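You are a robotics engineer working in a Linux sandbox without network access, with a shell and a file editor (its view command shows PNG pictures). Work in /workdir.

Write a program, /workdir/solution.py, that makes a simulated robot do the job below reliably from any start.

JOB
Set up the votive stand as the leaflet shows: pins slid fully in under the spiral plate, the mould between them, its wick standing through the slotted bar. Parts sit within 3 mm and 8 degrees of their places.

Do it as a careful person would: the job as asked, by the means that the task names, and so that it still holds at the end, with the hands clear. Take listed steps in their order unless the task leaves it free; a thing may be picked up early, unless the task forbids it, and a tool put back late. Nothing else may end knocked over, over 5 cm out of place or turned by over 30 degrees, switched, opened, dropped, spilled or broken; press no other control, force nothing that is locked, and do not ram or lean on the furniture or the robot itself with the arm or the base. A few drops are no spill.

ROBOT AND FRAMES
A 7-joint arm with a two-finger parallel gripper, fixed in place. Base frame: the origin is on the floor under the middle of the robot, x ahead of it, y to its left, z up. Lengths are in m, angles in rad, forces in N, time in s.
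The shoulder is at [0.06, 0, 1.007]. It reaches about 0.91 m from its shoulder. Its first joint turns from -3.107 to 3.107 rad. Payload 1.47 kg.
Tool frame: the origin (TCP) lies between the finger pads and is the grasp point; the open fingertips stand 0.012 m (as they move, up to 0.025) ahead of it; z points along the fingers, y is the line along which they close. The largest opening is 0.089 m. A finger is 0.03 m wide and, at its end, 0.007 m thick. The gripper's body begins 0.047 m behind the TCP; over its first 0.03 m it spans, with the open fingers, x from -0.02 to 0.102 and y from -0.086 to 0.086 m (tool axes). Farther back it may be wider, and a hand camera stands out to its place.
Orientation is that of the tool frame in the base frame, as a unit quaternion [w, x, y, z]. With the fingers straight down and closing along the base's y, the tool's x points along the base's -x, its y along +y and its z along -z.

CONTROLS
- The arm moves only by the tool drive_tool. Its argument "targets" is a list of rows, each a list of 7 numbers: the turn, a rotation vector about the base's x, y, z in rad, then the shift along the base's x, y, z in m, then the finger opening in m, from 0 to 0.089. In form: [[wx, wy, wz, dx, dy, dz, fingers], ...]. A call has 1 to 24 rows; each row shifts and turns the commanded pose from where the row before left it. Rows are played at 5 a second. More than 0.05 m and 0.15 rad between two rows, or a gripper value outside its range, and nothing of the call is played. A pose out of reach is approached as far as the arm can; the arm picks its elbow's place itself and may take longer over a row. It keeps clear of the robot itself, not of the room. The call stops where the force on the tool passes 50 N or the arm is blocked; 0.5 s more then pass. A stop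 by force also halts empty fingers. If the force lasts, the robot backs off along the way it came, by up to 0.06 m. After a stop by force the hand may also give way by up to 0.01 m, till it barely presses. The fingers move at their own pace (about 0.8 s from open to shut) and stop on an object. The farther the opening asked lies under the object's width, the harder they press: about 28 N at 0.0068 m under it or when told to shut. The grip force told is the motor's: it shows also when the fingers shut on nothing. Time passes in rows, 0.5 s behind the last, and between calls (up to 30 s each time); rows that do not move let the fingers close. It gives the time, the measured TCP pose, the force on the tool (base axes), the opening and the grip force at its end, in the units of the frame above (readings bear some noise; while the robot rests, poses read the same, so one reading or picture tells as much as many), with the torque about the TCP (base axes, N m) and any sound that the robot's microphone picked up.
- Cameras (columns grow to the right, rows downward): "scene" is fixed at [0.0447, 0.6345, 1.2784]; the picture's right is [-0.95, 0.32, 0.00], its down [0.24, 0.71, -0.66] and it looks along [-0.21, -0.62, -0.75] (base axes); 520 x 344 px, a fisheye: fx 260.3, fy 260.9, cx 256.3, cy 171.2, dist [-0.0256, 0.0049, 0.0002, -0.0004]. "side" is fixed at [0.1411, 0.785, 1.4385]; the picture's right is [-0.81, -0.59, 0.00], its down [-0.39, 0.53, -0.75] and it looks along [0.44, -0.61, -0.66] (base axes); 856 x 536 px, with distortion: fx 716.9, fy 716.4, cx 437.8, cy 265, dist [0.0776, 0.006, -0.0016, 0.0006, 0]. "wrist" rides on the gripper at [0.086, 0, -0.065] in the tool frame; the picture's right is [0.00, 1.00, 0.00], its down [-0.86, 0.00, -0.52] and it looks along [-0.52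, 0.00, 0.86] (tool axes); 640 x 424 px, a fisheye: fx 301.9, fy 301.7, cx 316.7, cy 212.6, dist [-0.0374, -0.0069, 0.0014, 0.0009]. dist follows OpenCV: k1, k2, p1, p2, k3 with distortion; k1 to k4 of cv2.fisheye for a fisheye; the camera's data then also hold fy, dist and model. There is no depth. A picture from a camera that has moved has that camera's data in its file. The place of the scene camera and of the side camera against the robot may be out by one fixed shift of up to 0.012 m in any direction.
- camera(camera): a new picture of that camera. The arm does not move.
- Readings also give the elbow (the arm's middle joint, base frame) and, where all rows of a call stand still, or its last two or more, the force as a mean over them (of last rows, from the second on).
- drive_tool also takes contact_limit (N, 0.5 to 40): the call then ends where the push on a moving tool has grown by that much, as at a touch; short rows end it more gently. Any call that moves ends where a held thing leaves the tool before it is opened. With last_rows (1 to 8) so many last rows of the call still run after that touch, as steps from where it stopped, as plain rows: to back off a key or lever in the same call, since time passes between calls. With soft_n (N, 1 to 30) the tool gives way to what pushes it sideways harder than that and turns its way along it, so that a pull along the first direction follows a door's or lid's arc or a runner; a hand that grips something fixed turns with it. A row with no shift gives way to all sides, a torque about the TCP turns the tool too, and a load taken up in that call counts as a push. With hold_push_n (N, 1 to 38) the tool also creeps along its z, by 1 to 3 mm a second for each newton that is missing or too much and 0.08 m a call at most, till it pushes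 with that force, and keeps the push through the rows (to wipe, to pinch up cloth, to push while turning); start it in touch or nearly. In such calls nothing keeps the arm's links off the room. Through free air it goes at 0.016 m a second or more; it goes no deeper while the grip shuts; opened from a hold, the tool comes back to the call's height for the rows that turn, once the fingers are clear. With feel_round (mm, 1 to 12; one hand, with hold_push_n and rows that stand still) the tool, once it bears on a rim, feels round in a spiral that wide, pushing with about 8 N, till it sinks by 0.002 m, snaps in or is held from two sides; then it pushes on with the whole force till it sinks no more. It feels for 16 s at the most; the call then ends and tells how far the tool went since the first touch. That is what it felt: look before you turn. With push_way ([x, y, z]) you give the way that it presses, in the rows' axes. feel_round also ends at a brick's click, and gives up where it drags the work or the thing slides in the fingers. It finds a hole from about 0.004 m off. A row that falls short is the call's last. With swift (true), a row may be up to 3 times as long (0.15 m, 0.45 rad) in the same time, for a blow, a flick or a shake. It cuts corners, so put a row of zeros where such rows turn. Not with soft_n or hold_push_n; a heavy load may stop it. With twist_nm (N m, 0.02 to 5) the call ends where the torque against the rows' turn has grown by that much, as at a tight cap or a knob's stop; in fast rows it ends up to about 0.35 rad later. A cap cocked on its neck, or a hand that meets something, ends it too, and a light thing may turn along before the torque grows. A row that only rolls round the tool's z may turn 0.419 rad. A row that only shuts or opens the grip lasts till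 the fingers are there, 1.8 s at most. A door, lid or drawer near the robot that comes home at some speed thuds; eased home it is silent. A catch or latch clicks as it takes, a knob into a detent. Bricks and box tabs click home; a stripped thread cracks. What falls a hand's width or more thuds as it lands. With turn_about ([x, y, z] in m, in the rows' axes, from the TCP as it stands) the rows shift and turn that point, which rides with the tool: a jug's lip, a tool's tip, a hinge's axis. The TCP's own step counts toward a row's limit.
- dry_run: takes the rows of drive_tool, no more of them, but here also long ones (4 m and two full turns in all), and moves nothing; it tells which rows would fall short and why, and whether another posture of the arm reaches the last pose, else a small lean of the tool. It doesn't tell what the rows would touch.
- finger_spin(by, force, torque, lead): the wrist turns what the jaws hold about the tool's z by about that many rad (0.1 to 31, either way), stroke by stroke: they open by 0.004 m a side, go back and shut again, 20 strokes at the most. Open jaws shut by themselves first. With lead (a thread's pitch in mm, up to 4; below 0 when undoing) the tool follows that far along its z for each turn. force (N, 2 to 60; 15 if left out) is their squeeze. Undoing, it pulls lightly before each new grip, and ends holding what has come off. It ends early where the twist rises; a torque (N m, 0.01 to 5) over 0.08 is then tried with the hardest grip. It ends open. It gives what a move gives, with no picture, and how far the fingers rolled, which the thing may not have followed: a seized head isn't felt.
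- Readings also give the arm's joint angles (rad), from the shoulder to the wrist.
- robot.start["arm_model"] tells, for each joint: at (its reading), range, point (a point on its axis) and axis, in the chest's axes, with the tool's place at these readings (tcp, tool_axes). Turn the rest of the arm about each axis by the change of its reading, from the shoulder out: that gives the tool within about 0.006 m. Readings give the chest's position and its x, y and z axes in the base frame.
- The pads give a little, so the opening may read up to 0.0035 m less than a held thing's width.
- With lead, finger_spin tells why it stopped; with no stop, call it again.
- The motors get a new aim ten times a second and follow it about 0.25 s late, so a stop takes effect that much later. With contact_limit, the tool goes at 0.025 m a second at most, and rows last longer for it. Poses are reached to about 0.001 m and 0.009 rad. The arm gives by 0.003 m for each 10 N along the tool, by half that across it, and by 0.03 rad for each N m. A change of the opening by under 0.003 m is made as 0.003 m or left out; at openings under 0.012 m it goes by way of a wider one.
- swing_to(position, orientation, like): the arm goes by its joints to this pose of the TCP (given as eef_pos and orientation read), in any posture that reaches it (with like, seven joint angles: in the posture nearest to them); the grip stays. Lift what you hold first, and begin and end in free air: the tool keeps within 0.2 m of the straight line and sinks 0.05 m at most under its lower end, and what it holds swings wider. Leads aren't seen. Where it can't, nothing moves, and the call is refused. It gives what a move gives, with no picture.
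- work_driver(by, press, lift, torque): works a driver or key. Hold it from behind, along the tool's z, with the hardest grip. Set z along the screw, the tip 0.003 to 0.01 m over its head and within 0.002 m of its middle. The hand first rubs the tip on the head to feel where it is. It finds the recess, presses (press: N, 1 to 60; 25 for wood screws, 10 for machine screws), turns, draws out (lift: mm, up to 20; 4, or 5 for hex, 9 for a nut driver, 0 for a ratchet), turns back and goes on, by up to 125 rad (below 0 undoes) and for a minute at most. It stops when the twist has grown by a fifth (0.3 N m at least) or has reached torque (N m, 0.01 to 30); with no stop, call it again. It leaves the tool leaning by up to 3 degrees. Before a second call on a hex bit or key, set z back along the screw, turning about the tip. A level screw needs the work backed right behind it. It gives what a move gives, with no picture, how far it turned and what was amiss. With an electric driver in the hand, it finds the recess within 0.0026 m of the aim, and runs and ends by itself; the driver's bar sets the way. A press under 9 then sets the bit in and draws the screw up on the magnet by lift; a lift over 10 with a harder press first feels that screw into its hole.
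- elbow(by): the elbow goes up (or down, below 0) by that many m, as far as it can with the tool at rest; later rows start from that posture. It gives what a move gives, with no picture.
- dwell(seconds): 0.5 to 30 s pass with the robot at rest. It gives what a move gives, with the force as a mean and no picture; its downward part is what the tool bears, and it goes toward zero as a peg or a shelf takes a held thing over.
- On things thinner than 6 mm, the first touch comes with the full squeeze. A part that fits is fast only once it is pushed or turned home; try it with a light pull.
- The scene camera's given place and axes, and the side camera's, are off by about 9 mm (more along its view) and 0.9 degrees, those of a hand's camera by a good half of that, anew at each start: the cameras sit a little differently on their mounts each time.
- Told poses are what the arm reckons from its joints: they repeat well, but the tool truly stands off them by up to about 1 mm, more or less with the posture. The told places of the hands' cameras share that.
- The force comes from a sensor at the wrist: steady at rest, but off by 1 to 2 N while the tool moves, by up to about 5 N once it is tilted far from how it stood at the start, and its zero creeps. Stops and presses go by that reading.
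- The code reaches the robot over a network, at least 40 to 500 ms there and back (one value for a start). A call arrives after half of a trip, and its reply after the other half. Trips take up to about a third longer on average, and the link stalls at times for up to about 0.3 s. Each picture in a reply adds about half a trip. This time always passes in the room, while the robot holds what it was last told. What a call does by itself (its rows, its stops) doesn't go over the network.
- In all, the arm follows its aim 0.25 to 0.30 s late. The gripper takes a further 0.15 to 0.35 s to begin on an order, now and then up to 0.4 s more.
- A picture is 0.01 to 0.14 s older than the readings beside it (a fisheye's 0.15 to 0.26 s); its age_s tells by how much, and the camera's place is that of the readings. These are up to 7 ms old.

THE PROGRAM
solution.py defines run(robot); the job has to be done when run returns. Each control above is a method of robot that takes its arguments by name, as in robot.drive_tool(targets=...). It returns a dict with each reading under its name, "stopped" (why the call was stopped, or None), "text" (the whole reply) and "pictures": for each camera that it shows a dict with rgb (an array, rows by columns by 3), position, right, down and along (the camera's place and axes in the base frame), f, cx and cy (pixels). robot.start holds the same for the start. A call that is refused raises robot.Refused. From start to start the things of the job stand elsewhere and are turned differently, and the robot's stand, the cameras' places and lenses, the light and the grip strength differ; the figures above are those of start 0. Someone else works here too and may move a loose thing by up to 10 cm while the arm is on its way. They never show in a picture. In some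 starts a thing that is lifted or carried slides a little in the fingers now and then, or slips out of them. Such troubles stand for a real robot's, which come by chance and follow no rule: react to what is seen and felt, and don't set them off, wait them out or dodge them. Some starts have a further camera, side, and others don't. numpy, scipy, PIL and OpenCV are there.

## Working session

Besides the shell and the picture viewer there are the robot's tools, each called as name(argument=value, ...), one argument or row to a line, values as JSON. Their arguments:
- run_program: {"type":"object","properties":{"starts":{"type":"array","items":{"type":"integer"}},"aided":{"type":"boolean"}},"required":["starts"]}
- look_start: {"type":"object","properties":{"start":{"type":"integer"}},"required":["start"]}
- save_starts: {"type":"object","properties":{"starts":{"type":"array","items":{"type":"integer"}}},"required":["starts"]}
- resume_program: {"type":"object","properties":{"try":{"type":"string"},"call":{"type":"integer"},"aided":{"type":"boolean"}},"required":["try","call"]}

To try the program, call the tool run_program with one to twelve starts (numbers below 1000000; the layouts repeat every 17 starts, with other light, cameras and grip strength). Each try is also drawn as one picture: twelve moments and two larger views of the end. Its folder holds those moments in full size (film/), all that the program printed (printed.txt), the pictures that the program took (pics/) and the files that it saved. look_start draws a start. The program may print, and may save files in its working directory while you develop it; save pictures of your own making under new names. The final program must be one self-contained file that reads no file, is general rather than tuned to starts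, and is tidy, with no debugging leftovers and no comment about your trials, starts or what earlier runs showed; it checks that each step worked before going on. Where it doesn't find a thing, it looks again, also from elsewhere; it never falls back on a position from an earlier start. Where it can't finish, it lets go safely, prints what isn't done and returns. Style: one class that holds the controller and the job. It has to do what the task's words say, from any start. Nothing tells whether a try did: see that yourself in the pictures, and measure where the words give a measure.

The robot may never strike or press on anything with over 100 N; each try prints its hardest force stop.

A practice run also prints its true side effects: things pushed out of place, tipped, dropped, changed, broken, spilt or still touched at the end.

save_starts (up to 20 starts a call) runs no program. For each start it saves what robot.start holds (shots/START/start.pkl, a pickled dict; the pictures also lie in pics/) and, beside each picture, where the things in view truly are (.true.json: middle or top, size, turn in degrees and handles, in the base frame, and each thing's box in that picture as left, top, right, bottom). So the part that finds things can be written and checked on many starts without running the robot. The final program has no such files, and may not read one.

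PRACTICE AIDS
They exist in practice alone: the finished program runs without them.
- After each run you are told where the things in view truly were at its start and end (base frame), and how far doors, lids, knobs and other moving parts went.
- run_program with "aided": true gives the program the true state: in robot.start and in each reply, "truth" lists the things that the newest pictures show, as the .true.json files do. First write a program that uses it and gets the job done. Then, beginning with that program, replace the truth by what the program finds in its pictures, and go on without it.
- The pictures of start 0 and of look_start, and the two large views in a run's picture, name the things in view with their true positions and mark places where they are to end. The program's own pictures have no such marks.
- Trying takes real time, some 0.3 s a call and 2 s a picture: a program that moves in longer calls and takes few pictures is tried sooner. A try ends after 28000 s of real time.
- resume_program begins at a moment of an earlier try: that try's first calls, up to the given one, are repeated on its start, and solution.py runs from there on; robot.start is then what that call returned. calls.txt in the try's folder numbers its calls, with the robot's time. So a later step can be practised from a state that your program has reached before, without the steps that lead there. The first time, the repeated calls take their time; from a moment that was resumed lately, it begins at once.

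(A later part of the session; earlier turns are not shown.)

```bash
        best = np.arange(count), np.argmax(worth(turns, places), 1)
        turns, places = turns[best], places[best]
    fits = []
    for k in np.argsort(-worth(turns, places))[:60:2]:
        axes = offset([*places[k], *Rotation.from_matrix(turns[k]).as_rotvec(degrees=True)])
        pose, support = refine(views, look_of("stray", name), axes @ frame(*-middle), [3, 3, 3, 8, 8, 15],
                               screens, axes, (8, 5, 3, 2, 1.5))
        fits.append((pose, support + worth(pose[:3, :3], apply(pose, middle)) / 2))
    pose, trust = max(fits, key=lambda fit: fit[1])
    if name == "bar" and lean_of(pose) > 90:
        pose = pose @ offset([0, 0, 2 * part.middle, 180, 0, 0])
    return pose, trust


def find_leaflet(views, base):''')
open('dev/part1.py','w').write(head+shapes+pics)
E
cat > dev/part2.py <<'E'


# ---------------------------------------------------------------- ways to hold things

def item_of(name, pose, stray=False):
    """A part somewhere; a stray is one that does not simply stand where the overviews find it."""
    return SimpleNamespace(name=name, pose=pose, stray=stray)


def solid_of(item):
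    return placed(item.pose, PARTS[item.name].solid)


def middle_of(item):
    return apply(item.pose, [0, 0, PARTS[item.name].middle])


def viewpoint(target, distance, heading, pitch):
    """The tool pose from which the camera looks at a point."""
    tool = frame(yaw=heading) @ pitched(pitch)
    return frame(*(target - apply(tool, CAMERA_SEAT + distance * CAMERA_AXIS))) @ tool


def proper_grasps(item):
    """The tool poses, in a part's own frame, with which it can be fitted; each with its turn and a cost."""
    part = PARTS[item.name]
    turns = range(0, 360, 15 if item.name in ("pin", "mould") else 180)
    pitches = {"plate": (0, 10, 20), "wick": (15, 25), "bar": (0,)}.get(item.name, (0, 10, 20, 30, 40))
    for turn, pitch in itertools.product(turns, pitches):
        behind = part.depth * np.cos(np.radians(pitch)) - fingertip(part.width)
        aside = pitch / 3 - 7 if item.name == "pin" else 0      # brings a pin's foot into the camera's view
        yield (part.pinch @ frame(yaw=turn) @ pitched(pitch) @ frame(aside, 0, behind), turn,
               pitch / 5 + (20 if item.name == "plate" and turn else 0))


def rescue_grasps(item):
    """Tool poses in a lying part's frame that straddle its long axis, a pad's corner first; each with a cost."""
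    part = PARTS[item.name]
    axis, origin = (item.pose[:3, 0], middle_of(item)) if item.name == "bar" else item.pose[:3, 2:].T
    for (along, bite), turn, pitch in itertools.product(part.holds, (0, 180), (-30, -15, 0, 15, 30)):
        inset = bite / np.abs([np.cos(np.radians(pitch)), np.sin(np.radians(pitch))]).sum()
        grasp = (inv(item.pose) @ frame(*(origin + along * axis), bearing(axis) + turn) @ pitched(pitch)
                 @ frame(np.sign(pitch) * (15 - inset), 0, inset - fingertip(part.width)))
        on_shaft = item.name == "pin" and along > 6
        if not (on_shaft and clearance(placed(grasp, finger_boxes(part.width)), [FOOT]) < 0.5):
            yield grasp, abs(pitch) / 10 + 3 * max(0, 3 - bite)


def resting(name, grasp):
    """How a part held by a grasp is best set on a table, upright or else flat: a cost and the tool's pose."""
    part, options = PARTS[name], [(np.inf, None)]
    for pitch, roll in itertools.product(np.arange(-30, 61, 2.5), (0, 35, -35) if name == "bar" else (0,)):
        tool = offset([0, 0, 0, roll, 0, 0]) @ pitched(pitch)
        item = item_of(name, tool @ inv(grasp))
        tool = frame(*-middle_of(item)[:2], -heights(solid_of(item))[0]) @ tool
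        lean = lean_of(item.pose)
        if heights(placed(tool, hand_boxes(part.gape)))[0] > 1.5:
            options.append(((lean / 3 if lean < part.steady else 40 + abs(lean - 92)) + abs(pitch) / 6, tool))
    return min(options, key=lambda option: option[0])


# ---------------------------------------------------------------- the robot at work

STEPS = {"first pin": "pin", "second pin": "pin", "third pin": "pin", "fourth pin": "pin",
         "plate": "plate", "mould": "mould", "wick": "wick", "bar": "bar"}
PLACES = {**{step: frame(yaw=yaw) @ frame(PIN_HOME, 0, SLOT_FLOOR) for step, yaw in zip(STEPS, (0, 90, 270, 180))},
          "plate": frame(z=BASE_TOP), "mould": frame(z=BASE_TOP + PLATE_THICKNESS),
          "wick": frame(z=BASE_TOP + PLATE_THICKNESS + MOULD_FLOOR),
          "bar": frame(z=BASE_TOP + PLATE_THICKNESS + MOULD_HEIGHT)}
LAYERS = {name: layer for layer, name in enumerate(PARTS)}
BASE_SOLID = drum(64, 0, BASE_TOP) + drum(12, 0, 15)
FIXTURES = {"wick": [box((-27, -17, -WICK_REST), (27, 17, 9))],
            "bar": [box((side * 24, -14, -BAR_REST), (side * 38, 14, 0)) for side in (1, -1)]}
OVERVIEWS = (((-60, -70), (-60, 150)), ((-160, 240), (-160, -160)), ((40, -160), (40, 240)))


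class VotiveStand:
    """The arm's controller and the job. A move that goes wrong raises RuntimeError and is made good later."""

    def __init__(self, robot):
        self.robot = robot
        self.opening = 22.0
        self.mount = np.eye(4)      # the camera's true pose in the frame that it is told to have
        self.base = None
        self.leaflet = []
        self.fixtures = {}          # boxes round the wick's holder and the bar's rest
        self.loose = []             # the parts that wait to be fitted
        self.lost = []              # parts that have to be searched for, each where it was last
        self.built = {}             # step -> the part on the stand
        self.held = None            # the part in the fingers, with its pose in the tool frame
        self.calibrated = False
        self.checked = True         # the stand has been looked over since it was last worked on
        self.setbacks = 0           # since the last part was fitted
        self.random = np.random.default_rng(0)
        self.note(robot.start)

    # ------------------------------------------------------------ moving

    def note(self, reading):
        """Takes in a reading, and notices a part that has slipped from the fingers."""
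        self.width = 1000 * reading["grip_width"]
        self.tool = frame(*(1000 * np.array(reading["eef_pos"])))
        self.tool[:3, :3] = Rotation.from_quat(np.roll(reading["orientation"], -1)).as_matrix()
        held = self.held
        if held and ("left the tool" in (reading.get("stopped") or "")
                     or self.width < max(held.width - 2, held.width / 2)):
            self.held = None
            self.lost.append(item_of(held.name, self.tool @ held.pose))
            raise RuntimeError(f"the {held.name} slipped from the fingers")

    def drive(self, goal, pace=40.0, via=(), **limits):
        """Moves in straight lines to a tool pose, by whole millimetres; tells whether a touch ended the move."""
        goal = goal.copy()
        goal[:3, 3] = self.tool[:3, 3] + np.round(goal[:3, 3] - self.tool[:3, 3])
        rows, at = [], self.tool
        for start, end in itertools.pairwise([self.tool, *via, goal]):
            for pose in route(start, end, pace):
                turn = np.round(np.radians(turn_between(at, pose)), 4)
                shift = np.round(pose[:3, 3] - at[:3, 3], 1)
                rows.append([*turn.tolist(), *(shift / 1000).tolist(), self.opening / 1000])
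                at = turned(frame(*shift) @ at, np.degrees(turn))
        for first in range(0, len(rows), 24):
            reading = self.robot.drive_tool(targets=rows[first:first + 24], **limits)
            self.note(reading)
            if reading["stopped"] and not limits:
                raise RuntimeError(f"the arm {reading['stopped']}")
            if reading["stopped"]:
                return True
        return False

    def shift(self, way, pace=20.0, **limits):
        return self.drive(frame(*way) @ self.tool, pace, **limits)

    def set_fingers(self, opening):
        self.opening = opening
        self.note(self.robot.drive_tool(targets=[[0.0] * 6 + [opening / 1000]] * 2))

    def settle(self, goal, keys, slack):
        """Brings some points of the tool frame to where they are in the goal pose.

        The arm only stops on a grid, so slight leans make up for the fractions of a millimetre.
        slack tells how much less an error counts along the hand's heading, across it and in height.
        """
        wanted, axes = apply(goal, keys), frame(yaw=yaw_of(goal))[:3, :3]

        def misfit(tool):
            return np.sqrt(np.mean(np.sum(((apply(tool, keys) - wanted) @ axes / slack) ** 2, 1))
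                           + 0.02 * np.sum(turn_between(tool, goal) ** 2))

        for attempt in range(12):
            options = []
            for extra in itertools.product((-1, 0, 1), repeat=3):
                turn = TURN_STEP * (np.round(turn_between(self.tool, goal) / TURN_STEP) + extra)
                tool = turned(self.tool, turn)
                options.append(frame(*np.round((wanted - apply(tool, keys)).mean(0))) @ tool)
            best = min(options, key=misfit)
            if misfit(self.tool) < max(0.25, misfit(best) + 0.05) + 0.03 * attempt:
                return
            self.drive(best, 10.0)
        if misfit(self.tool) > 2:
            raise RuntimeError("the arm does not get to its goal")

    def obstacles(self, but=None):
        """Boxes round all that stands on the bench."""
        boxes = self.leaflet + sum(self.fixtures.values(), [])
        if self.base is not None:
            boxes = boxes + placed(self.base, BASE_SOLID)
        return boxes + [solid for item in [*self.loose, *self.built.values()] if item is not but
                        for solid in solid_of(item)]

    def bench(self):
        top = BENCH if self.base is None else self.base[2, 3]
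        return box((-2000, -2000, top - 500), (2000, 2000, top))

    def room(self, tool, opening, obstacles):
        """The gap that the hand and its load leave to some obstacles."""
        load = solid_of(self.held) if self.held else []
        return clearance(placed(tool, hand_boxes(opening) + load), obstacles)

    def travel(self, goal):
        """Goes up, across and down. An empty hand stays high; a load is kept low and taken round tall things."""
        pace, gap = (14.0, 14.0 if self.held.name == "plate" else 8.0) if self.held else (40.0, 25.0)
        opening, obstacles = max(self.width, self.opening), self.obstacles() + [self.bench()]
        straight = [self.tool, *route(self.tool, goal, pace)]
        ends = self.tool[2, 3], goal[2, 3]
        sideways = np.cross([0, 0, 1], (goal - self.tool)[:3, 3])
        options = []
        for bulge in (0, 0.2, -0.2, 0.4, -0.4) if self.held else (0,):
            path = [frame(*(bulge * np.sin(t) * sideways)) @ pose
                    for pose, t in zip(straight, np.linspace(0, np.pi, len(straight)))]
            levels = np.full(len(path), min(ends) if self.held else max(*ends, BENCH + 140))
            for k, pose in enumerate(path):
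                while (free := self.room(at_height(pose, levels[k]), opening, obstacles)) < gap:
                    levels[k] += np.clip(gap - free, 1, 6)
            steps = np.r_[ends[0], np.maximum(levels[:-1], levels[1:]), ends[1]]
            steps = np.minimum(np.maximum.accumulate(steps), np.maximum.accumulate(steps[::-1])[::-1])
            stairs = [at_height(pose, level) for k, pose in enumerate(path)
                      for level in dict.fromkeys(steps[k:k + 2]) if bulge or abs(steps[k + 1] - steps[k]) > 0.5]
            if not bulge or all(map(in_reach, stairs)):
                options.append((steps.mean() + 12 * abs(bulge), stairs))
        self.drive(goal, 1.7 * pace if self.held else pace, min(options, key=lambda option: option[0])[1])

    def unfold(self):
        """Goes to the first viewpoint with the elbow up and the wrist in the middle of its range."""
        goal = viewpoint([570, 230, BENCH], 350, 0, 36)
        turn = np.radians(azimuth(goal))
        try:
            self.note(self.robot.swing_to(
                position=(goal[:3, 3] / 1000).tolist(),
                orientation=np.roll(Rotation.from_matrix(goal[:3, :3]).as_quat(), 1).tolist(),
                like=[turn, -0.2, 0.0, 2.2, 0.0, 0.6, turn]))
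        except self.robot.Refused:
            self.drive(goal)
        self.set_fingers(self.opening)

    # ------------------------------------------------------------ seeing

    def look(self):
        self.note(self.robot.dwell(seconds=0.5))
        picture = self.robot.camera(camera="wrist")["pictures"]["wrist"]
        return make_view(picture, self.tool, self.width, self.mount)

    def look_from(self, tool):
        self.travel(tool)
        return self.look()

    def look_round(self, spot, turns):
        """Close pictures of a place from several sides, as far as there is room for the hand."""
        views, vary = [], self.random.uniform(-20, 20) if self.setbacks > 1 else 0
        for turn in sorted(turns, reverse=twist(self.tool) > 0):
            tools = [viewpoint(spot, distance, bearing(spot - SHOULDER) + turn + vary, pitch)
                     for distance, pitch in ((200, 0), (240, 0), (200, 20), (240, 20), (280, 31), (340, 45))]
            tools = [tool for tool in tools if in_reach(tool) and self.room(tool, self.opening, self.obstacles()) > 25]
            views += [self.look_from(tool) for tool in tools[:1]]
        if not views:
            raise RuntimeError("there is no room for a close look")
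        return views

    def overview(self, shifts):
        """Pictures of the bench from high above some places round the base."""
        return [self.look_from(viewpoint(self.base[:3, 3] + [x, y, 0], 350, 0, 36)) for x, y in shifts]

    def find_base(self):
        for x, y in ((570, 230), (570, 0), (570, 430), (570, -200), (680, 200), (450, 200)):
            view = self.look_from(viewpoint([x, y, BENCH], 350, 0, 36))
            for guess in candidates("base", bench_map(view, BENCH + BASE_TOP, [])):
                pose, _ = locate([view], "base", frame(z=BENCH) @ guess, 10)
                fitted, support = refine([view], "base", pose, [3, 3, 8, 0, 0, 3])
                if support > 0.6:
                    self.base = fitted @ frame(yaw=-90 * np.round((yaw_of(fitted) + 90) / 90))
                    return
        raise RuntimeError("the base is not in sight")

    def calibrate(self):
        """Finds how the camera sits on the hand, and the base's true pose, from all sides of the base."""
        views = self.overview(OVERVIEWS[0])
        self.leaflet = find_leaflet(views, self.base)
        vary = self.random.uniform(-30, 30) if self.setbacks else 0
        for turn, pitch in ((0, 31), (100, 31), (100, 0), (0, 0), (-100, 0), (-100, 31)):
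            tool = viewpoint(self.base[:3, 3], 235, azimuth(self.base) + turn + vary, pitch)
            if in_reach(tool) and self.room(tool, self.opening, self.obstacles()) > 25:
                views.append(self.look_from(tool))
        seen = []
        for view in views:
            pose, _ = search([view], "base", [self.base], 18, 1.5)
            pose, support = refine([view], "base", pose, [5, 5, 8, 1, 1, 3])
            if support > 0.6:
                seen.append((view, find_edges(view, "base", pose, [], 1.5)[0]))
        if len(seen) < 5:
            raise RuntimeError("the base is too unclear to calibrate on")

        def errors(v):
            base, mount = self.base @ frame(*v[6:10]), offset(v[:6])
            return np.concatenate([edge_errors(view, edges, base, view.told @ mount) for view, edges in seen]) + v[10]

        values = np.zeros(11)
        for scale in (20, 2, 0.5):
            values = solve(errors, values, [5, 5, 5, 1, 1, 1, 10, 10, 10, 3, 0.2], scale)
        if np.median(np.abs(errors(values))) > 0.6:
            raise RuntimeError("the pictures of the base disagree")
        self.mount, self.base = offset(values[:6]), self.base @ frame(*values[6:10])
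        for view in views:
            view.pose = view.told @ self.mount
        self.leaflet = find_leaflet(views[:2], self.base)
        self.calibrated = True

    def find_loose(self, views, name, count):
        """The likeliest upright parts of one kind that the views show beside all that is known."""
        bench = self.base[2, 3]
        charts, levels, radius = {
            "pin": ([5], [0], 6), "plate": ([5], [0], 10), "mould": ([25], [0], 10),
            "wick": ([11, 42], [WICK_REST, 0], 28), "bar": ([12], [BAR_REST, 0], 12)}[name]
        found = []
        for view, chart in itertools.product(views, charts):
            for guess in candidates(name, bench_map(view, bench + chart, self.leaflet)):
                if apart(guess, self.base) > 400 or any(apart(guess, pose) < 15 for pose, _ in found):
                    continue
                if name == "pin" and clearance(placed(frame(z=bench) @ guess, [FOOT]), self.obstacles()) < 0:
                    continue
                pose, support = max((locate(views, name, frame(z=bench + level) @ guess, radius, self.leaflet)
                                     for level in levels), key=lambda fit: fit[1])
                if support > 0.5 and all(apart(pose, other) > 12 for other, _ in found):
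                    found.append((pose, support))
        return [item_of(name, pose) for pose, _ in sorted(found, key=lambda fit: -fit[1])[:count]]

    def unaccounted(self, name):
        """How many parts of one kind are neither on the stand nor known to lie somewhere."""
        return list(STEPS.values()).count(name) - sum(item.name == name for item in [*self.loose, *self.built.values()])

    def survey(self):
        """Finds the parts that are still to be fitted, looking from more places while one is missing."""
        views = []
        for shifts in OVERVIEWS:
            views += self.overview(shifts)
            self.loose = [item for item in self.loose if item.stray]
            for name in filter(self.unaccounted, reversed(PARTS)):
                items = self.find_loose(views, name, self.unaccounted(name))
                self.loose += items
                if items and name in FIXTURES and items[0].pose[2, 3] > self.base[2, 3] + 1:
                    self.fixtures.setdefault(name, placed(items[0].pose, FIXTURES[name]))
            if not any(map(self.unaccounted, PARTS)):
                return
        for name in filter(self.unaccounted, PARTS):
            low, high = self.base[:3, 3] + [[-290, -380, 0], [260, 360, 2 * PARTS[name].middle + 25]]
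            self.seek(item_of(name, hunt(views, name, low, high, self.obstacles())[0]))

    def seek(self, item):
        """Searches round the place where a part was last, and takes note of it in whatever way it lies."""
        name, spot = item.name, middle_of(item)
        reach, level, top = (70, 15, 60) if name == "pin" else (115, 35, 112)
        self.set_fingers(max(self.width, PARTS[name].gape))
        for _ in range(3):
            spot[2] = self.base[2, 3]
            views = self.look_round(spot + [0, 0, level], (-140, -70, 0, 70, 140))
            pose, trust = hunt(views, name, spot - [reach, reach, 0], spot + [reach, reach, top], self.obstacles())
            item = item_of(name, pose, stray=True)
            if trust < 0.3 or norm((middle_of(item) - spot)[:2]) < reach - 40:
                break
            spot = middle_of(item)
        if trust > 0.55:
            self.loose.append(item)

    def sight(self, item, views):
        """Takes a closer look at a part that is about to be picked up."""
        screens = self.obstacles(but=item)
        if item.stray:
            pose, support = refine(views, look_of("stray", item.name), item.pose, [0.7, 0.7, 0.7, 1, 1, 1],
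                                   screens, reaches=(3, 1.5))
        else:
            screens = screens if item.name == "pin" else self.leaflet
            pose, _ = search(views, item.name, [item.pose], 6, 1, screens)
            pose, support = refine(views, item.name, pose, [2, 2, 0, 0, 0, 8 * (item.name != "mould")], screens)
        if support < (0.15 if item.stray else 0.5):
            raise RuntimeError(f"the {item.name} is no longer where it was")
        item.pose = pose

    def track(self, view):
        """Measures how the held part lies in the fingers, where it may have slid or swung."""
        name, part = self.held.name, PARTS[self.held.name]
        axes = frame(*(self.tool @ self.held.pose @ part.pinch)[:3, 3], yaw_of(self.tool))
        local, best = inv(axes) @ self.tool @ self.held.pose, (0.0, None)
        for sink, swing in itertools.product((0, 4, 8), (0, 5, -5, 10, -10, 15, -15)):
            start = axes @ offset([0, 0, -sink, 0, swing, 0])
            pose, support = refine([view], look_of("held", name), start @ local, part.slides, (), start, (6, 3, 1.5))
            best = max(best, (support - 0.02 * sink - 0.01 * abs(swing), pose), key=lambda fit: fit[0])
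            if best[0] > 0.7:
                break
        if best[0] > 0.35:
            self.held.pose = inv(self.tool) @ best[1]
        elif name not in ("pin", "wick"):       # the feet of these two are not always to be seen
            raise RuntimeError(f"the {name} is not in the fingers as it was taken")

    def misplacement(self, step, item):
        """How far a part is from the place of a step, as a share of what is tolerated."""
        part, local = PARTS[item.name], inv(self.base @ PLACES[step]) @ item.pose
        distance = norm(apply(local, [0, 0, part.middle]) - [0, 0, part.middle])
        angle = np.hypot(lean_of(local), wrap(yaw_of(local), part.period) if part.period else 0)
        return max(distance / (1.5 if item.name == "pin" and "plate" not in self.built else 2.5), angle / 6.5)

    def inspect(self):
        """Looks the stand over. What is out of place, and all that rests on it, has to be fitted again."""
        views = self.look_round(self.base[:3, 3] + [0, 0, 25], (-115, 0, 115))
        faults = {}
        for step, item in self.built.items():
            spread = [1.5, 1.5, 0.3, 0, 0, 0] if item.name == "pin" else [2, 2, 0.7, 2, 2, 3 * (item.name != "mould")]
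            screens = [solid for other in self.built.values() if other is not item for solid in solid_of(other)]
            pose, support = refine(views, look_of("seated", item.name), item.pose, spread, screens, reaches=(5, 3, 1.5))
            if support < 0.3 or self.misplacement(step, item_of(item.name, pose)) > 1:
                faults[step] = item
            else:
                item.pose = pose
        self.lost += [self.built.pop(step) for step in faults]
        self.checked = True

    # ------------------------------------------------------------ taking

    def effort(self, tool, opening, obstacles):
        """The cost of working at a tool pose; infinite where the arm or the hand cannot be."""
        if not (tool[2, 2] < -0.6 and in_reach(tool) and in_reach(frame(z=70) @ tool)):
            return np.inf
        gap = min(self.room(tool, opening, obstacles), 2 * self.room(tool, opening, [self.bench()]))
        if gap < 1:
            return np.inf
        return 40 / min(gap + 1, 15) + (twist(tool) / 130) ** 4 + 3 * self.setbacks * self.random.random()

    def plan_fitting(self, item, step):
        """How to hold a part, and which of the equal turns of its place to bring it to; None if there is no way."""
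        part, obstacles, best = PARTS[item.name], self.obstacles(but=item), (np.inf, None)
        for grasp, turn, cost in proper_grasps(item) if lean_of(item.pose) < 40 else ():
            cost += self.effort(item.pose @ grasp, part.gape, obstacles)
            for spin in range(0, 360, part.period or 15) if cost < best[0] else ():
                askew = abs(wrap(turn + spin, 180)) if item.name == "pin" else 0
                tool = self.base @ PLACES[step] @ frame(yaw=spin) @ grasp
                total = cost + askew / 3 + abs(twist(tool) - twist(item.pose @ grasp)) / 30
                if askew <= 45 and total < best[0]:
                    total += self.effort(tool, part.gape, obstacles)
                    best = min(best, (total, (grasp, spin)), key=lambda option: option[0])
        return best[1]

    def plan_rescue(self, item):
        """How to hold a part so that it can be stood, or at least laid, on the free bench."""
        obstacles, best = self.obstacles(but=item), (np.inf, None)
        grasps = [(grasp, cost) for grasp, _, cost in proper_grasps(item)]
        for grasp, cost in grasps + (list(rescue_grasps(item)) if lean_of(item.pose) > 20 else []):
            cost += self.effort(item.pose @ grasp, PARTS[item.name].gape, obstacles)
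            if cost < best[0]:
                best = min(best, (cost + resting(item.name, grasp)[0], grasp), key=lambda option: option[0])
        if best[1] is None:
            raise RuntimeError(f"there is no room to take the {item.name}")
        return best[1]

    def take(self, item, grasp):
        """Picks a part up, looking at it again on the way down. Until it is held it counts as lost."""
        part, tool = PARTS[item.name], item.pose @ grasp
        above = min(45, heights(solid_of(item))[1] - heights(placed(tool, finger_boxes(part.gape)))[0] + 4)
        up = way_out(tool)
        self.set_fingers(part.gape)
        self.lost.append(item)
        views = self.look_round(middle_of(item), (-45, 45)) if item.name == "wick" else []
        self.sight(item, views + [self.look_from(frame(*((above + 28) * up)) @ tool)])
        self.drive(frame(*((above + 4) * up)) @ item.pose @ grasp, 15.0)
        self.sight(item, views + [self.look()])
        self.settle(frame(*(above * up)) @ item.pose @ grasp, [[0, 0, fingertip(part.width)]], (2, 1.5, 5))
        goal = (item.pose @ grasp)[2, 3]
        if self.shift((goal - self.tool[2, 3]) / up[2] * up, 3.0, contact_limit=4):
            if self.tool[2, 3] > goal + 2.5:
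                raise RuntimeError(f"the fingers met something at the {item.name}")
            self.shift(up)
        self.set_fingers(part.shut)
        if not part.shut + 0.6 < self.width < part.gape - 2:
            raise RuntimeError(f"the fingers missed the {item.name}")
        self.lost.pop()
        self.loose = [other for other in self.loose if other is not item]
        self.held = SimpleNamespace(name=item.name, pose=inv(self.tool) @ item.pose, width=self.width)
        self.checked = False
        self.shift([0, 0, 18 if item.name == "wick" else 9], 5.0)

    # ------------------------------------------------------------ putting

    def hover(self, pose):
        """Holds the part at a pose, as exactly as the arm can."""
        keys = apply(self.held.pose, PARTS[self.held.name].keys)
        self.settle(pose @ inv(self.held.pose), keys, (3.0 if self.held.name == "pin" else 1.0, 1.0, 5.0))

    def over(self, seat):
        """How high the held part is over a pose."""
        return (self.tool @ self.held.pose - seat)[2, 3]

    def let_go(self):
        """Opens the fingers and draws them clear; returns the part as it was left."""
        item = item_of(self.held.name, self.tool @ self.held.pose)
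        self.held = None
        self.set_fingers(PARTS[item.name].gape)
        self.shift(35 * way_out(self.tool), 8.0)
        return item

    def approach(self, seat, height):
        """Carries the part to a height over its seat; returns the seat as seen from there.

        Seeing the stand and the part in one picture takes out the arm's error in that posture.
        """
        self.travel(frame(z=height) @ seat @ inv(self.held.pose))
        view = self.look()
        self.track(view)
        anchor = self.built.get("plate", item_of("base", self.base))
        screens = placed(self.tool, solid_of(self.held))
        screens += [solid for item in self.built.values() if item is not anchor for solid in solid_of(item)]
        seen, support = refine([view], anchor.name, anchor.pose, [1, 1, 0, 0, 0, 0.3], screens, reaches=(3, 1.5))
        return seen @ inv(anchor.pose) @ seat if support > 0.4 else seat

    def feel_in(self, seat, height, shifts, force, within):
        """Lowers the part from a height onto its seat, trying it a little aside while it stops too high."""
        for x, y in shifts:
            self.hover(seat @ frame(x, y, height))
            if self.shift([0, 0, -4 - self.over(seat)], 1.0, contact_limit=force) and self.over(seat) < within:
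                return True
            self.shift([0, 0, max(2, height - self.over(seat))], 5.0)
            self.track(self.look())
        return False

    def put_pin(self, seat, spin):
        """Sets a pin into its slot a little way out, then slides it in to the slot's end."""
        seat = self.approach(seat @ frame(4, yaw=spin), 13)
        outward = (seat @ frame(yaw=-spin))[:3, 0]
        shifts = [apply(frame(yaw=-spin), [0, aside, 0])[:2] for aside in (0, 0.6, -0.6, 1.2, -1.2)]
        return self.feel_in(seat, 10, shifts, 2.5, 5.0) and self.shift(-9 * outward, 0.5, contact_limit=3)

    def put_plate(self, seat, spin):
        seat = self.approach(seat @ frame(yaw=spin - 1), 39)
        return self.feel_in(seat, 29, AROUND, 3.0, 3.5)

    def put_mould(self, seat, spin):
        seat = self.approach(seat @ frame(yaw=spin), 30)
        return self.feel_in(seat, 24, AROUND, 3.0, 6.0)

    def put_wick(self, seat, spin):
        """Stands the wick in the recess of the mould's floor."""
        seat = self.approach(frame(*(self.built["mould"].pose - seat)[:2, 3]) @ seat @ frame(yaw=spin), 54)
        self.hover(frame(z=12) @ seat)
        self.track(self.look())
        return self.feel_in(seat, 7, AROUND[:3], 2.0, 1.4) or self.feel_in(seat, 8, AROUND[:1], 2.0, 7.0)

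    def put_bar(self, seat, spin):
        """Threads the bar's slot over the top of the wick."""
        top = self.built["wick"].pose @ frame(z=WICK_HEIGHT - 5)
        seat = frame(*top[:2, 3], seat[2, 3], yaw_of(seat) + wrap(yaw_of(top) - yaw_of(seat), 180) + spin)
        seat = self.approach(seat, 44)
        return self.feel_in(seat, 39, [(0, 0), (0, 0.8), (0, -0.8), (1.5, 0), (-1.5, 0)], 1.5, 5.0)

    def set_down(self):
        """Puts the held part on a free spot of the bench, upright if the grasp allows."""
        cost, rest = resting(self.held.name, inv(self.held.pose))
        obstacles, options = self.obstacles(), []
        for spot in lattice(range(-180, 31, 30), range(-210, 181, 30), [0]) + self.base[:3, 3] if cost < np.inf else ():
            for turn in (-90, -45, 45, 90):
                tool = frame(*spot, bearing(spot - SHOULDER) + turn) @ rest
                if in_reach(tool, 40) and in_reach(frame(z=70) @ tool):
                    gap = min(clearance(placed(tool, solid_of(self.held)), obstacles), 50)
                    if gap > 15 and self.room(tool, self.width, obstacles) > 15:
                        options.append((apart(tool, self.tool) / 8 + abs(turn - twist(self.tool)) / 20 - gap / 2, tool))
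        if options:
            self.travel(frame(z=12) @ min(options, key=lambda option: option[0])[1])
        self.shift([0, 0, self.base[2, 3] - 10 - heights(placed(self.tool, solid_of(self.held)))[0]], 2.0,
                   contact_limit=3)
        self.lost.append(self.let_go())

    # ------------------------------------------------------------ the job

    def fit(self, step, item, grasp, spin):
        self.take(item, grasp)
        if abs(self.width - PARTS[item.name].width) > 2.5:
            raise RuntimeError(f"the {item.name} is askew in the fingers")
        self.track(self.look())
        if not getattr(self, "put_" + item.name)(self.base @ PLACES[step], spin):
            raise RuntimeError(f"the {item.name} does not go into its place")
        self.let_go()
        self.built[step] = item_of(item.name, self.base @ PLACES[step])
        self.setbacks = 0

    def missing(self):
        return [step for step in STEPS if step not in self.built]

    def on_stand(self):
        """The loose parts that lie on the stand or against it, from the lowest layer up."""
        zone = placed(self.base, drum(64, 0, 200))
        return sorted((item for item in self.loose if item.stray and clearance(solid_of(item), zone) < 0),
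                      key=lambda item: LAYERS[item.name])

    def build(self):
        """Works towards the first step that is not done."""
        step = self.missing()[0]
        name = STEPS[step]
        for later in [later for later in self.built if LAYERS[STEPS[later]] > LAYERS[name]]:
            self.loose.append(item_of(STEPS[later], self.built.pop(later).pose, stray=True))
        if not self.on_stand():
            self.survey()
        waiting = sorted((item for item in self.loose if item.name == name), key=lambda it: -apart(it.pose, self.base))
        if not self.on_stand() + waiting:
            raise RuntimeError(f"no {name} is in sight")
        item = (self.on_stand() or waiting)[-1]
        plan = item.name == name and len(self.on_stand()) < 2 and self.plan_fitting(item, step)
        if plan:
            self.fit(step, item, *plan)
        else:
            self.take(item, self.plan_rescue(item))

    def advance(self):
        """Makes the move that the state of things calls for."""
        if not self.calibrated:
            self.find_base()
            self.calibrate()
        elif self.held:
            self.set_down()
        elif self.lost:
            item = self.lost.pop()
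            self.loose = [other for other in self.loose if other is not item]
            self.seek(item)
            for step, item in itertools.product(self.missing(), self.on_stand()):
                if item.name == STEPS[step] and self.misplacement(step, item) < 1:
                    self.loose = [other for other in self.loose if other is not item]
                    self.built[step] = item
        elif self.built and not self.checked and not self.on_stand():
            self.inspect()
        else:
            self.build()

    def withdraw(self):
        """Leaves nothing in the fingers and takes the hand away from the work."""
        if self.held:
            self.set_down()
        self.set_fingers(max(self.width, 40.0))
        self.travel(viewpoint([520, 230, BENCH], 350, 0, 36))

    def run(self):
        self.unfold()
        for _ in range(120):
            if self.setbacks > 10 or (self.checked and not self.missing()):
                break
            try:
                self.advance()
            except (RuntimeError, self.robot.Refused) as trouble:
                self.setbacks += 1
                print(f"Setback: {trouble}.")
        for _ in range(3):
            try:
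                self.withdraw()
                break
            except (RuntimeError, self.robot.Refused) as trouble:
                print(f"Setback: {trouble}.")
        print(f"Not done: {', '.join(self.missing())}." if self.missing() else "The votive stand is set up.")


def run(robot):
    VotiveStand(robot).run()
E
python3 - <<'E'
p=open('/workdir/dev/part2.py').read()
p=p.replace("OVERVIEWS = ((","AROUND = ((0, 0), (1, 0), (-1, 0), (0, 1), (0, -1))\nOVERVIEWS = ((")
open('/workdir/dev/part2.py','w').write(p)
p=open('/workdir/dev/part1.py').read()
p=p.replace("15 if PARTS[name].period else 0], screens)",'15 * (name != "mould")], screens)')
open('/workdir/dev/part1.py','w').write(p)
E
cat > dev/debug.py <<'E'


# ================================================================ DEV ONLY
import pickle as _pk, time as _tm, traceback as _tb, functools as _ft, copy as _cp
_S = SimpleNamespace(n=0, job=None, depth=0, reading={'time': 0}, odds={}, budget=None, rng=None, events=[], left=99, truth=None, rows=45, calls=0)
def _p(pose):
    if pose is None: return 'None'
    return f"({pose[0,3]:.1f},{pose[1,3]:.1f},{pose[2,3]:.1f} y{yaw_of(pose):.1f} l{lean_of(pose):.1f})"
def _t(tool): return f"({tool[0,3]:.1f},{tool[1,3]:.1f},{tool[2,3]:.1f} h{yaw_of(tool):.1f} p{np.degrees(np.arcsin(tool[2,0])):.1f} r{np.degrees(np.arcsin(tool[2,1])):.1f})"
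def _log(*a): print(f"[{_S.reading['time']:6.1f}|{_S.calls}]", *a)
class _Proxy:
    def __init__(s, robot): s.r = robot; s.start = robot.start; s.Refused = robot.Refused
    def __getattr__(s, name):
        def call(**k):
            job, fake = _S.job, False
            if name == 'drive_tool' and job.held and _S.budget is not None:
                rows = k['targets']
                if _S.budget < len(rows):
                    rows = [list(r) for r in rows[:_S.budget + 2]]
                    wide = (PARTS[job.held.name].gape + 8) / 1000
                    for r in rows[_S.budget:]: r[6] = wide
                    k = dict(targets=(rows + [[0] * 6 + [wide]] * 2)[:24]); fake = True; _S.budget = None; _S.left -= 1
                else: _S.budget -= len(rows)
            o = getattr(s.r, name)(**k); _S.calls += 1
            if 'time' in o and 'eef_pos' in o: _S.reading = o
            if 'left the tool' in (o.get('stopped') or '') and not fake: _S.events.append('REAL-SLIP ' + (job.held.name if job.held else '?'))
            if fake: o = dict(o, stopped='left the tool (injected)'); _S.events.append('inject ' + job.held.name); _log('INJECT', job.held.name)
            return o
        return call
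def _dlook(self):
    self.note(self.robot.dwell(seconds=0.5))
    o = self.robot.camera(camera="wrist"); picture = o["pictures"]["wrist"]
    _S.n += 1; _S.truth = o.get('truth')
    _pk.dump(dict(picture=picture, tool=self.tool, width=self.width, truth=o.get('truth'), calls=_S.calls, state={k: v for k, v in vars(self).items() if k not in ('robot',)}), open(f'v{_S.n:03d}.pkl', 'wb'))
    _log('look', _S.n, _t(self.tool), 'w %.1f' % self.width, 'F', _S.reading['ft_force'])
    v = make_view(picture, self.tool, self.width, self.mount); v.n = _S.n
    return v
VotiveStand.look = _dlook
_refine, _hunt = refine, hunt
def refine(views, name, pose, *a, **k):
    r = _refine(views, name, pose, *a, **k)
    if _S.depth == 0: _log('   refine', name, [getattr(v, 'n', 0) for v in views], _p(pose), '->', _p(r[0]), 'support %.2f' % r[1])
    return r
_TN = {'pin': 'sliding pin', 'plate': 'spiral plate', 'mould': 'votive mould', 'wick': 'short wooden wick', 'bar': 'slotted bar'}
def hunt(views, name, low, high, screens):
    _S.depth += 1; t = _tm.process_time()
    try: r = _hunt(views, name, low, high, screens)
    finally: _S.depth -= 1
    c = apply(r[0], [0, 0, PARTS[name].middle]); T = [x for x in _S.truth or [] if x['name'] == _TN[name]]
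    T = min(T, key=lambda x: norm(1000 * np.array(x['centre']) - c), default=None)
    _log('HUNT', name, [v.n for v in views], np.round(low).tolist(), np.round(high).tolist(), '->', _p(r[0]), 'trust %.2f' % r[1], T and f"err {np.round(c - 1000 * np.array(T['centre']), 1)} tilt {T['tilt']}", 'cpu %.0f' % (_tm.process_time() - t))
    _S.events.append(f"hunt {name} l{lean_of(r[0]):.0f} z{r[0][2,3]-_S.job.base[2,3]:.0f} t{r[1]:.2f}")
    return r
def _wrap(name, show, quiet=False):
    f = getattr(VotiveStand, name)
    @_ft.wraps(f)
    def g(self, *a, **k):
        _S.depth += quiet; t = _tm.process_time()
        try: r = f(self, *a, **k)
        except RuntimeError as e:
            if name == 'advance': _log('!!', e); _S.events.append('!' + str(e)[:60])
            raise
        finally: _S.depth -= quiet
        m = show(self, r, *a, **k)
        if m is not None: _log(name, m, '(cpu %.1f)' % (_tm.process_time() - t) if _tm.process_time() - t > 1.5 else '')
        return r
    setattr(VotiveStand, name, g)
_take = VotiveStand.take
def _dtake(self, item, grasp):
    _log('TAKE', item.name, _p(item.pose), 'stray' if item.stray else '', 'tool', _t(item.pose @ grasp))
    _S.budget = int(_S.rng.integers(0, _S.rows)) if _S.left > 0 and _S.rng.random() < _S.odds.get(item.name, 0) * (0.15 if item.stray else 1) else None
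    return _take(self, item, grasp)
VotiveStand.take = _dtake
_wrap('advance', lambda s, r: None)
_wrap('drive', lambda s, r, goal, pace=40, via=(), **k: f"{k} -> {_t(s.tool)} miss {np.round(s.tool[:3,3]-goal[:3,3],1)} {(_S.reading['stopped'] or '')[:17]} F {_S.reading['ft_force']} w {s.width:.1f} {_S.reading.get('sound','')}" if k or norm(s.tool[:3,3]-goal[:3,3]) > 3 else None)
_wrap('settle', lambda s, r, goal, keys, *a: f"miss {np.round((apply(s.tool,keys)-apply(goal,keys)).mean(0),2)} turn {np.round(turn_between(goal,s.tool),2)}")
_wrap('set_fingers', lambda s, r, o: f"{o} -> {s.width:.1f} force {_S.reading['gripper_force']} F {_S.reading['ft_force']}")
_wrap('calibrate', lambda s, r: f"mount {np.round(s.mount[:3,3],2)} {np.round(turn_between(np.eye(4),s.mount),2)} base {_p(s.base)}")
_wrap('find_loose', lambda s, r, *a: None, True)
_wrap('survey', lambda s, r, *a: ' '.join(i.name + _p(i.pose) for i in s.loose))
_wrap('plan_fitting', lambda s, r, item, step: f"{step} " + (f"place {_t(s.base@PLACES[step]@frame(yaw=r[1])@r[0])}" if r else 'NONE'))
_wrap('plan_rescue', lambda s, r, item: (lambda c: f"rest cost {c[0]:.1f} {_t(c[1])} lean {lean_of(c[1]@inv(r)):.1f}")(resting(item.name, r)))
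_wrap('feel_in', lambda s, r, seat, *a: f"{r} over {s.over(seat):.2f}")
_wrap('inspect', lambda s, r: (s.lost and _S.events.append('faults ' + ','.join(i.name for i in s.lost))) or ' '.join(f"{k}:{s.misplacement(k, i):.2f}" for k, i in s.built.items()) + f" FAULTS {[i.name for i in s.lost]}" * bool(s.lost))
_wrap('set_down', lambda s, r: _S.events.append('down') or _p(s.lost[-1].pose) + f" joints {_S.reading['joint angles']}")
_wrap('fit', lambda s, r, step, *a: _S.events.append('+' + step.split()[0]) or step)
def run(robot):
    _S.rng = np.random.default_rng(int(abs(robot.start['pictures']['wrist']['f']) * 1000) + _SEED)
    _S.job = job = VotiveStand(_Proxy(robot))
    try: job.run()
    except Exception: print(_tb.format_exc()[-900:])
    print('.' * 1500)
    print('EVENTS', ' | '.join(_S.events)); print('missing', job.missing(), 'cpu %.0f' % _tm.process_time())
_SEED = 0
E
cat > dev/off.py <<'E'
"""offline helpers: load saved dev views"""
import sys,pickle,types,glob,numpy as np,cv2
_src=open('/workdir/dev/part1.py').read()+open('/workdir/dev/part2.py').read()
exec(_src,globals())
def R(run): return glob.glob(f'/workdir/runs/{run:03d}_*' if isinstance(run,int) else f'/workdir/runs/{run[0]:03d}_start{run[1]}')[0]
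def D(run,n): return pickle.load(open(f'{R(run)}/v{n:03d}.pkl','rb'))
def V(run,n,mount=None):
    d=D(run,n); v=make_view(d['picture'],d['tool'],d['width'],d.get('state',d)['mount'] if mount is None else mount); v.d=d; v.rgb=d['picture']['rgb']; return v
def J(run,n):
    d=D(run,n); j=VotiveStand.__new__(VotiveStand)
    if 'state' in d: vars(j).update(d['state']); return j
    for k in ('tool','width','mount','base','leaflet','fixtures'): setattr(j,k,d[k])
    j.built={k:item_of(*v) for k,v in d['built'].items()}; j.loose=[item_of(*v) for v in d['loose']]; j.lost=[]; j.setbacks=0; j.random=np.random.default_rng(0)
    j.held=d['held'] and SimpleNamespace(name=d['held'][0],pose=d['held'][1]); j.opening=d['width']; return j
def P(pose): return f"({pose[0,3]:.2f},{pose[1,3]:.2f},{pose[2,3]:.2f} yaw {yaw_of(pose):.1f} lean {lean_of(pose):.1f})"
def T(tool): return f"({tool[0,3]:.1f},{tool[1,3]:.1f},{tool[2,3]:.1f} h{yaw_of(tool):.1f} p{np.degrees(np.arcsin(tool[2,0])):.1f} r{np.degrees(np.arcsin(tool[2,1])):.1f})"
def draw(view,items,half=60,size=480,centre=None,screens=(),hue=None):
    c=project(view,items[0][1][:3,3][None])[0] if centre is None else np.array(centre,float)
    src=view.rgb if hue is None else np.dstack([np.clip(128+250*view.hues[hue],0,255).astype(np.uint8)]*3)
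    k=size/(2*half); M=np.array([[k,0,size/2-k*c[0]],[0,k,size/2-k*c[1]]])
    im=cv2.warpAffine(np.ascontiguousarray(src[:,:,::-1]),M,(size,size),flags=cv2.INTER_CUBIC)
    for i,(name,pose) in enumerate(items):
        _,px,n=visible_outline(view,name,pose,screens)
        for p in px: cv2.circle(im,tuple(np.round(M@[*p,1]).astype(int).tolist()),1,[(0,255,0),(0,0,255),(255,0,255)][i%3],-1)
    return im
def sheet(ims,cols,out='/tmp/m.png'):
    ims=list(ims)
    while len(ims)%cols: ims.append(ims[0]*0)
    cv2.imwrite(out,np.vstack([np.hstack(ims[i:i+cols]) for i in range(0,len(ims),cols)]))
E
cat > dev/t_hunt.py <<'E'
import sys,time,json; sys.path.insert(0,'/workdir/dev')
from off import *
TN={'pin':'sliding pin','plate':'spiral plate','mould':'votive mould','wick':'short wooden wick','bar':'slotted bar'}
def cases(run,starts):
    for s in starts:
        for l in open(f'/workdir/runs/{run:03d}_start{s}/printed.txt'):
            if l.startswith('DROP'):
                w=l.split(None,4); yield (run,s),w[1],range(int(w[2]),int(w[3])+1),np.array(json.loads(w[4]))
def test(cs):
    ims=[]
    for run,name,ns,spot in cs:
        views=[V(run,n) for n in ns]; j=J(run,ns[0]); t=time.time()
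        r={'pin':70}.get(name,115)
        pose,trust=hunt(views,name,spot+[-r,-r,0],spot+[r,r,{'pin':60}.get(name,112)],j.obstacles())
        it=item_of(name,pose,True); c=middle_of(it)
        Tr=min((t for v in views for t in v.d['truth'] if t['name']==TN[name]),key=lambda t:norm(1000*np.array(t['centre'])-c))
        print(run,name,'err',np.round(c-1000*np.array(Tr['centre']),1),'tilt %.0f/%d'%(lean_of(pose),Tr['tilt']),'trust %.2f'%trust,'%.1fs'%(time.time()-t),flush=True)
        t=time.time()
        try:
            j.loose.append(it); g=j.plan_rescue(it); cost,rest=resting(name,g); print('    pick',T(pose@g),'rest %.1f'%cost,T(rest),'lean %.1f'%lean_of(rest@inv(g)),'%.1fs'%(time.time()-t))
        except RuntimeError as e: print('   ',e)
        h={'pin':40}.get(name,90)
        ims+=[draw(v,[(look_of('stray',name),pose)],h,260,project(v,c[None])[0],j.obstacles(but=it)) for v in (views[1],views[-1])]
    sheet(ims,6)
if __name__=='__main__':
    test([c for c in cases(int(sys.argv[1]),map(int,sys.argv[2].split(','))) if c[1] in sys.argv[3].split(',')])
E
dev/build.sh; python3 dev/t_hunt.py 11 3,4 pin,wick,bar,mould
```

```text
built
(11, 3) pin err [-0.   0.   0.6] tilt 66/71 trust 0.82 8.6s
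    pick (631.9,263.8,765.8 h79.4 p-15.0 r-0.0) rest 8.6 (-25.3,0.0,33.3 h0.0 p50.0 r0.0) lean 0.9 0.4s
(11, 3) pin err [-0.  -1.  -1.1] tilt 88/86 trust 0.89 7.8s
    pick (566.3,256.7,760.6 h19.7 p-30.0 r0.0) rest 11.1 (-25.9,0.0,29.7 h0.0 p50.0 r0.0) lean 8.4 0.2s
(11, 3) pin err [-0.  -1.   0.8] tilt 81/86 trust 0.88 7.6s
    pick (564.8,255.9,761.7 h18.0 p-30.0 r-0.0) rest 9.9 (-23.8,-0.0,31.1 h0.0 p42.5 r0.0) lean 8.4 0.2s
(11, 3) pin err [-0.3 -0.9 -0.3] tilt 86/86 trust 0.74 7.3s
    pick (564.5,256.1,760.1 h19.5 p-30.0 r0.0) rest 11.1 (-23.9,0.0,30.2 h0.0 p45.0 r0.0) lean 10.7 0.2s
(11, 3) wick err [-0.4 -0.5 -0.4] tilt 97/96 trust 0.87 9.1s
    pick (619.4,158.1,751.5 h47.0 p-30.0 r0.0) rest 12.4 (-27.0,0.0,36.6 h0.0 p60.0 r0.0) lean 7.1 1.0s
(11, 3) bar err [-0.8 -0.7  0.6] tilt 79/80 trust 1.27 9.4s
    pick (656.2,181.3,758.6 h77.1 p-15.0 r-0.0) rest 14.7 (-16.6,-15.3,39.1 h0.0 p0.0 r-35.0) lean 44.0 0.9s
(11, 3) mould err [ 0.1 -0.9 -0.1] tilt 90/90 trust 0.97 8.7s
    pick (638.5,382.1,757.6 h88.1 p-0.0 r0.0) rest 40.6 (13.5,-0.0,40.2 h0.0 p-2.5 r0.0) lean 92.2 0.4s
(11, 4) pin err [0.  0.7 0.6] tilt 81/81 trust 0.69 9.1s
    pick (682.7,179.3,758.6 h-67.4 p0.0 r-0.0) rest 42.6 (16.3,-0.0,30.3 h0.0 p-10.0 r0.0) lean 91.1 0.6s
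(11, 4) pin err [ 0.7 -0.3  0.7] tilt 79/82 trust 0.84 8.9s
    pick (607.9,206.4,762.2 h39.2 p15.0 r-0.0) rest 40.4 (2.5,0.0,36.3 h0.0 p2.5 r0.0) lean 92.0 0.3s
(11, 4) pin err [ 0.8 -0.4  1.1] tilt 78/82 trust 0.73 8.5s
    pick (608.1,206.4,762.2 h38.8 p15.0 r0.0) rest 41.0 (3.7,-0.0,35.6 h0.0 p0.0 r0.0) lean 93.0 0.3s
(11, 4) pin err [0.3 0.4 2. ] tilt 73/82 trust 0.59 7.8s
    pick (614.2,213.1,764.9 h43.0 p-15.0 r0.0) rest 9.6 (-25.9,0.0,29.8 h0.0 p57.5 r0.0) lean 0.0 0.3s
(11, 4) wick err [-0.8  0.   0. ] tilt 0/0 trust 0.69 9.8s
    pick (617.3,87.9,804.1 h90.2 p15.1 r-0.1) rest 2.5 (-4.1,0.0,84.1 h0.0 p15.0 r0.0) lean 0.0 0.1s
(11, 4) bar err [-0.8  0.3 -0.2] tilt 13/12 trust 1.25 9.9s
    pick (672.4,138.5,756.2 h-59.8 p-12.7 r-1.2) rest 0.0 (0.0,0.0,27.5 h0.0 p0.0 r0.0) lean 0.0 0.1s
(11, 4) mould err [-1.1  0.5  0.3] tilt 90/90 trust 0.72 9.4s
    pick (692.2,324.5,758.1 h88.9 p0.0 r0.0) rest 40.5 (13.5,0.0,39.7 h0.0 p-2.5 r0.0) lean 92.1 0.4s
```

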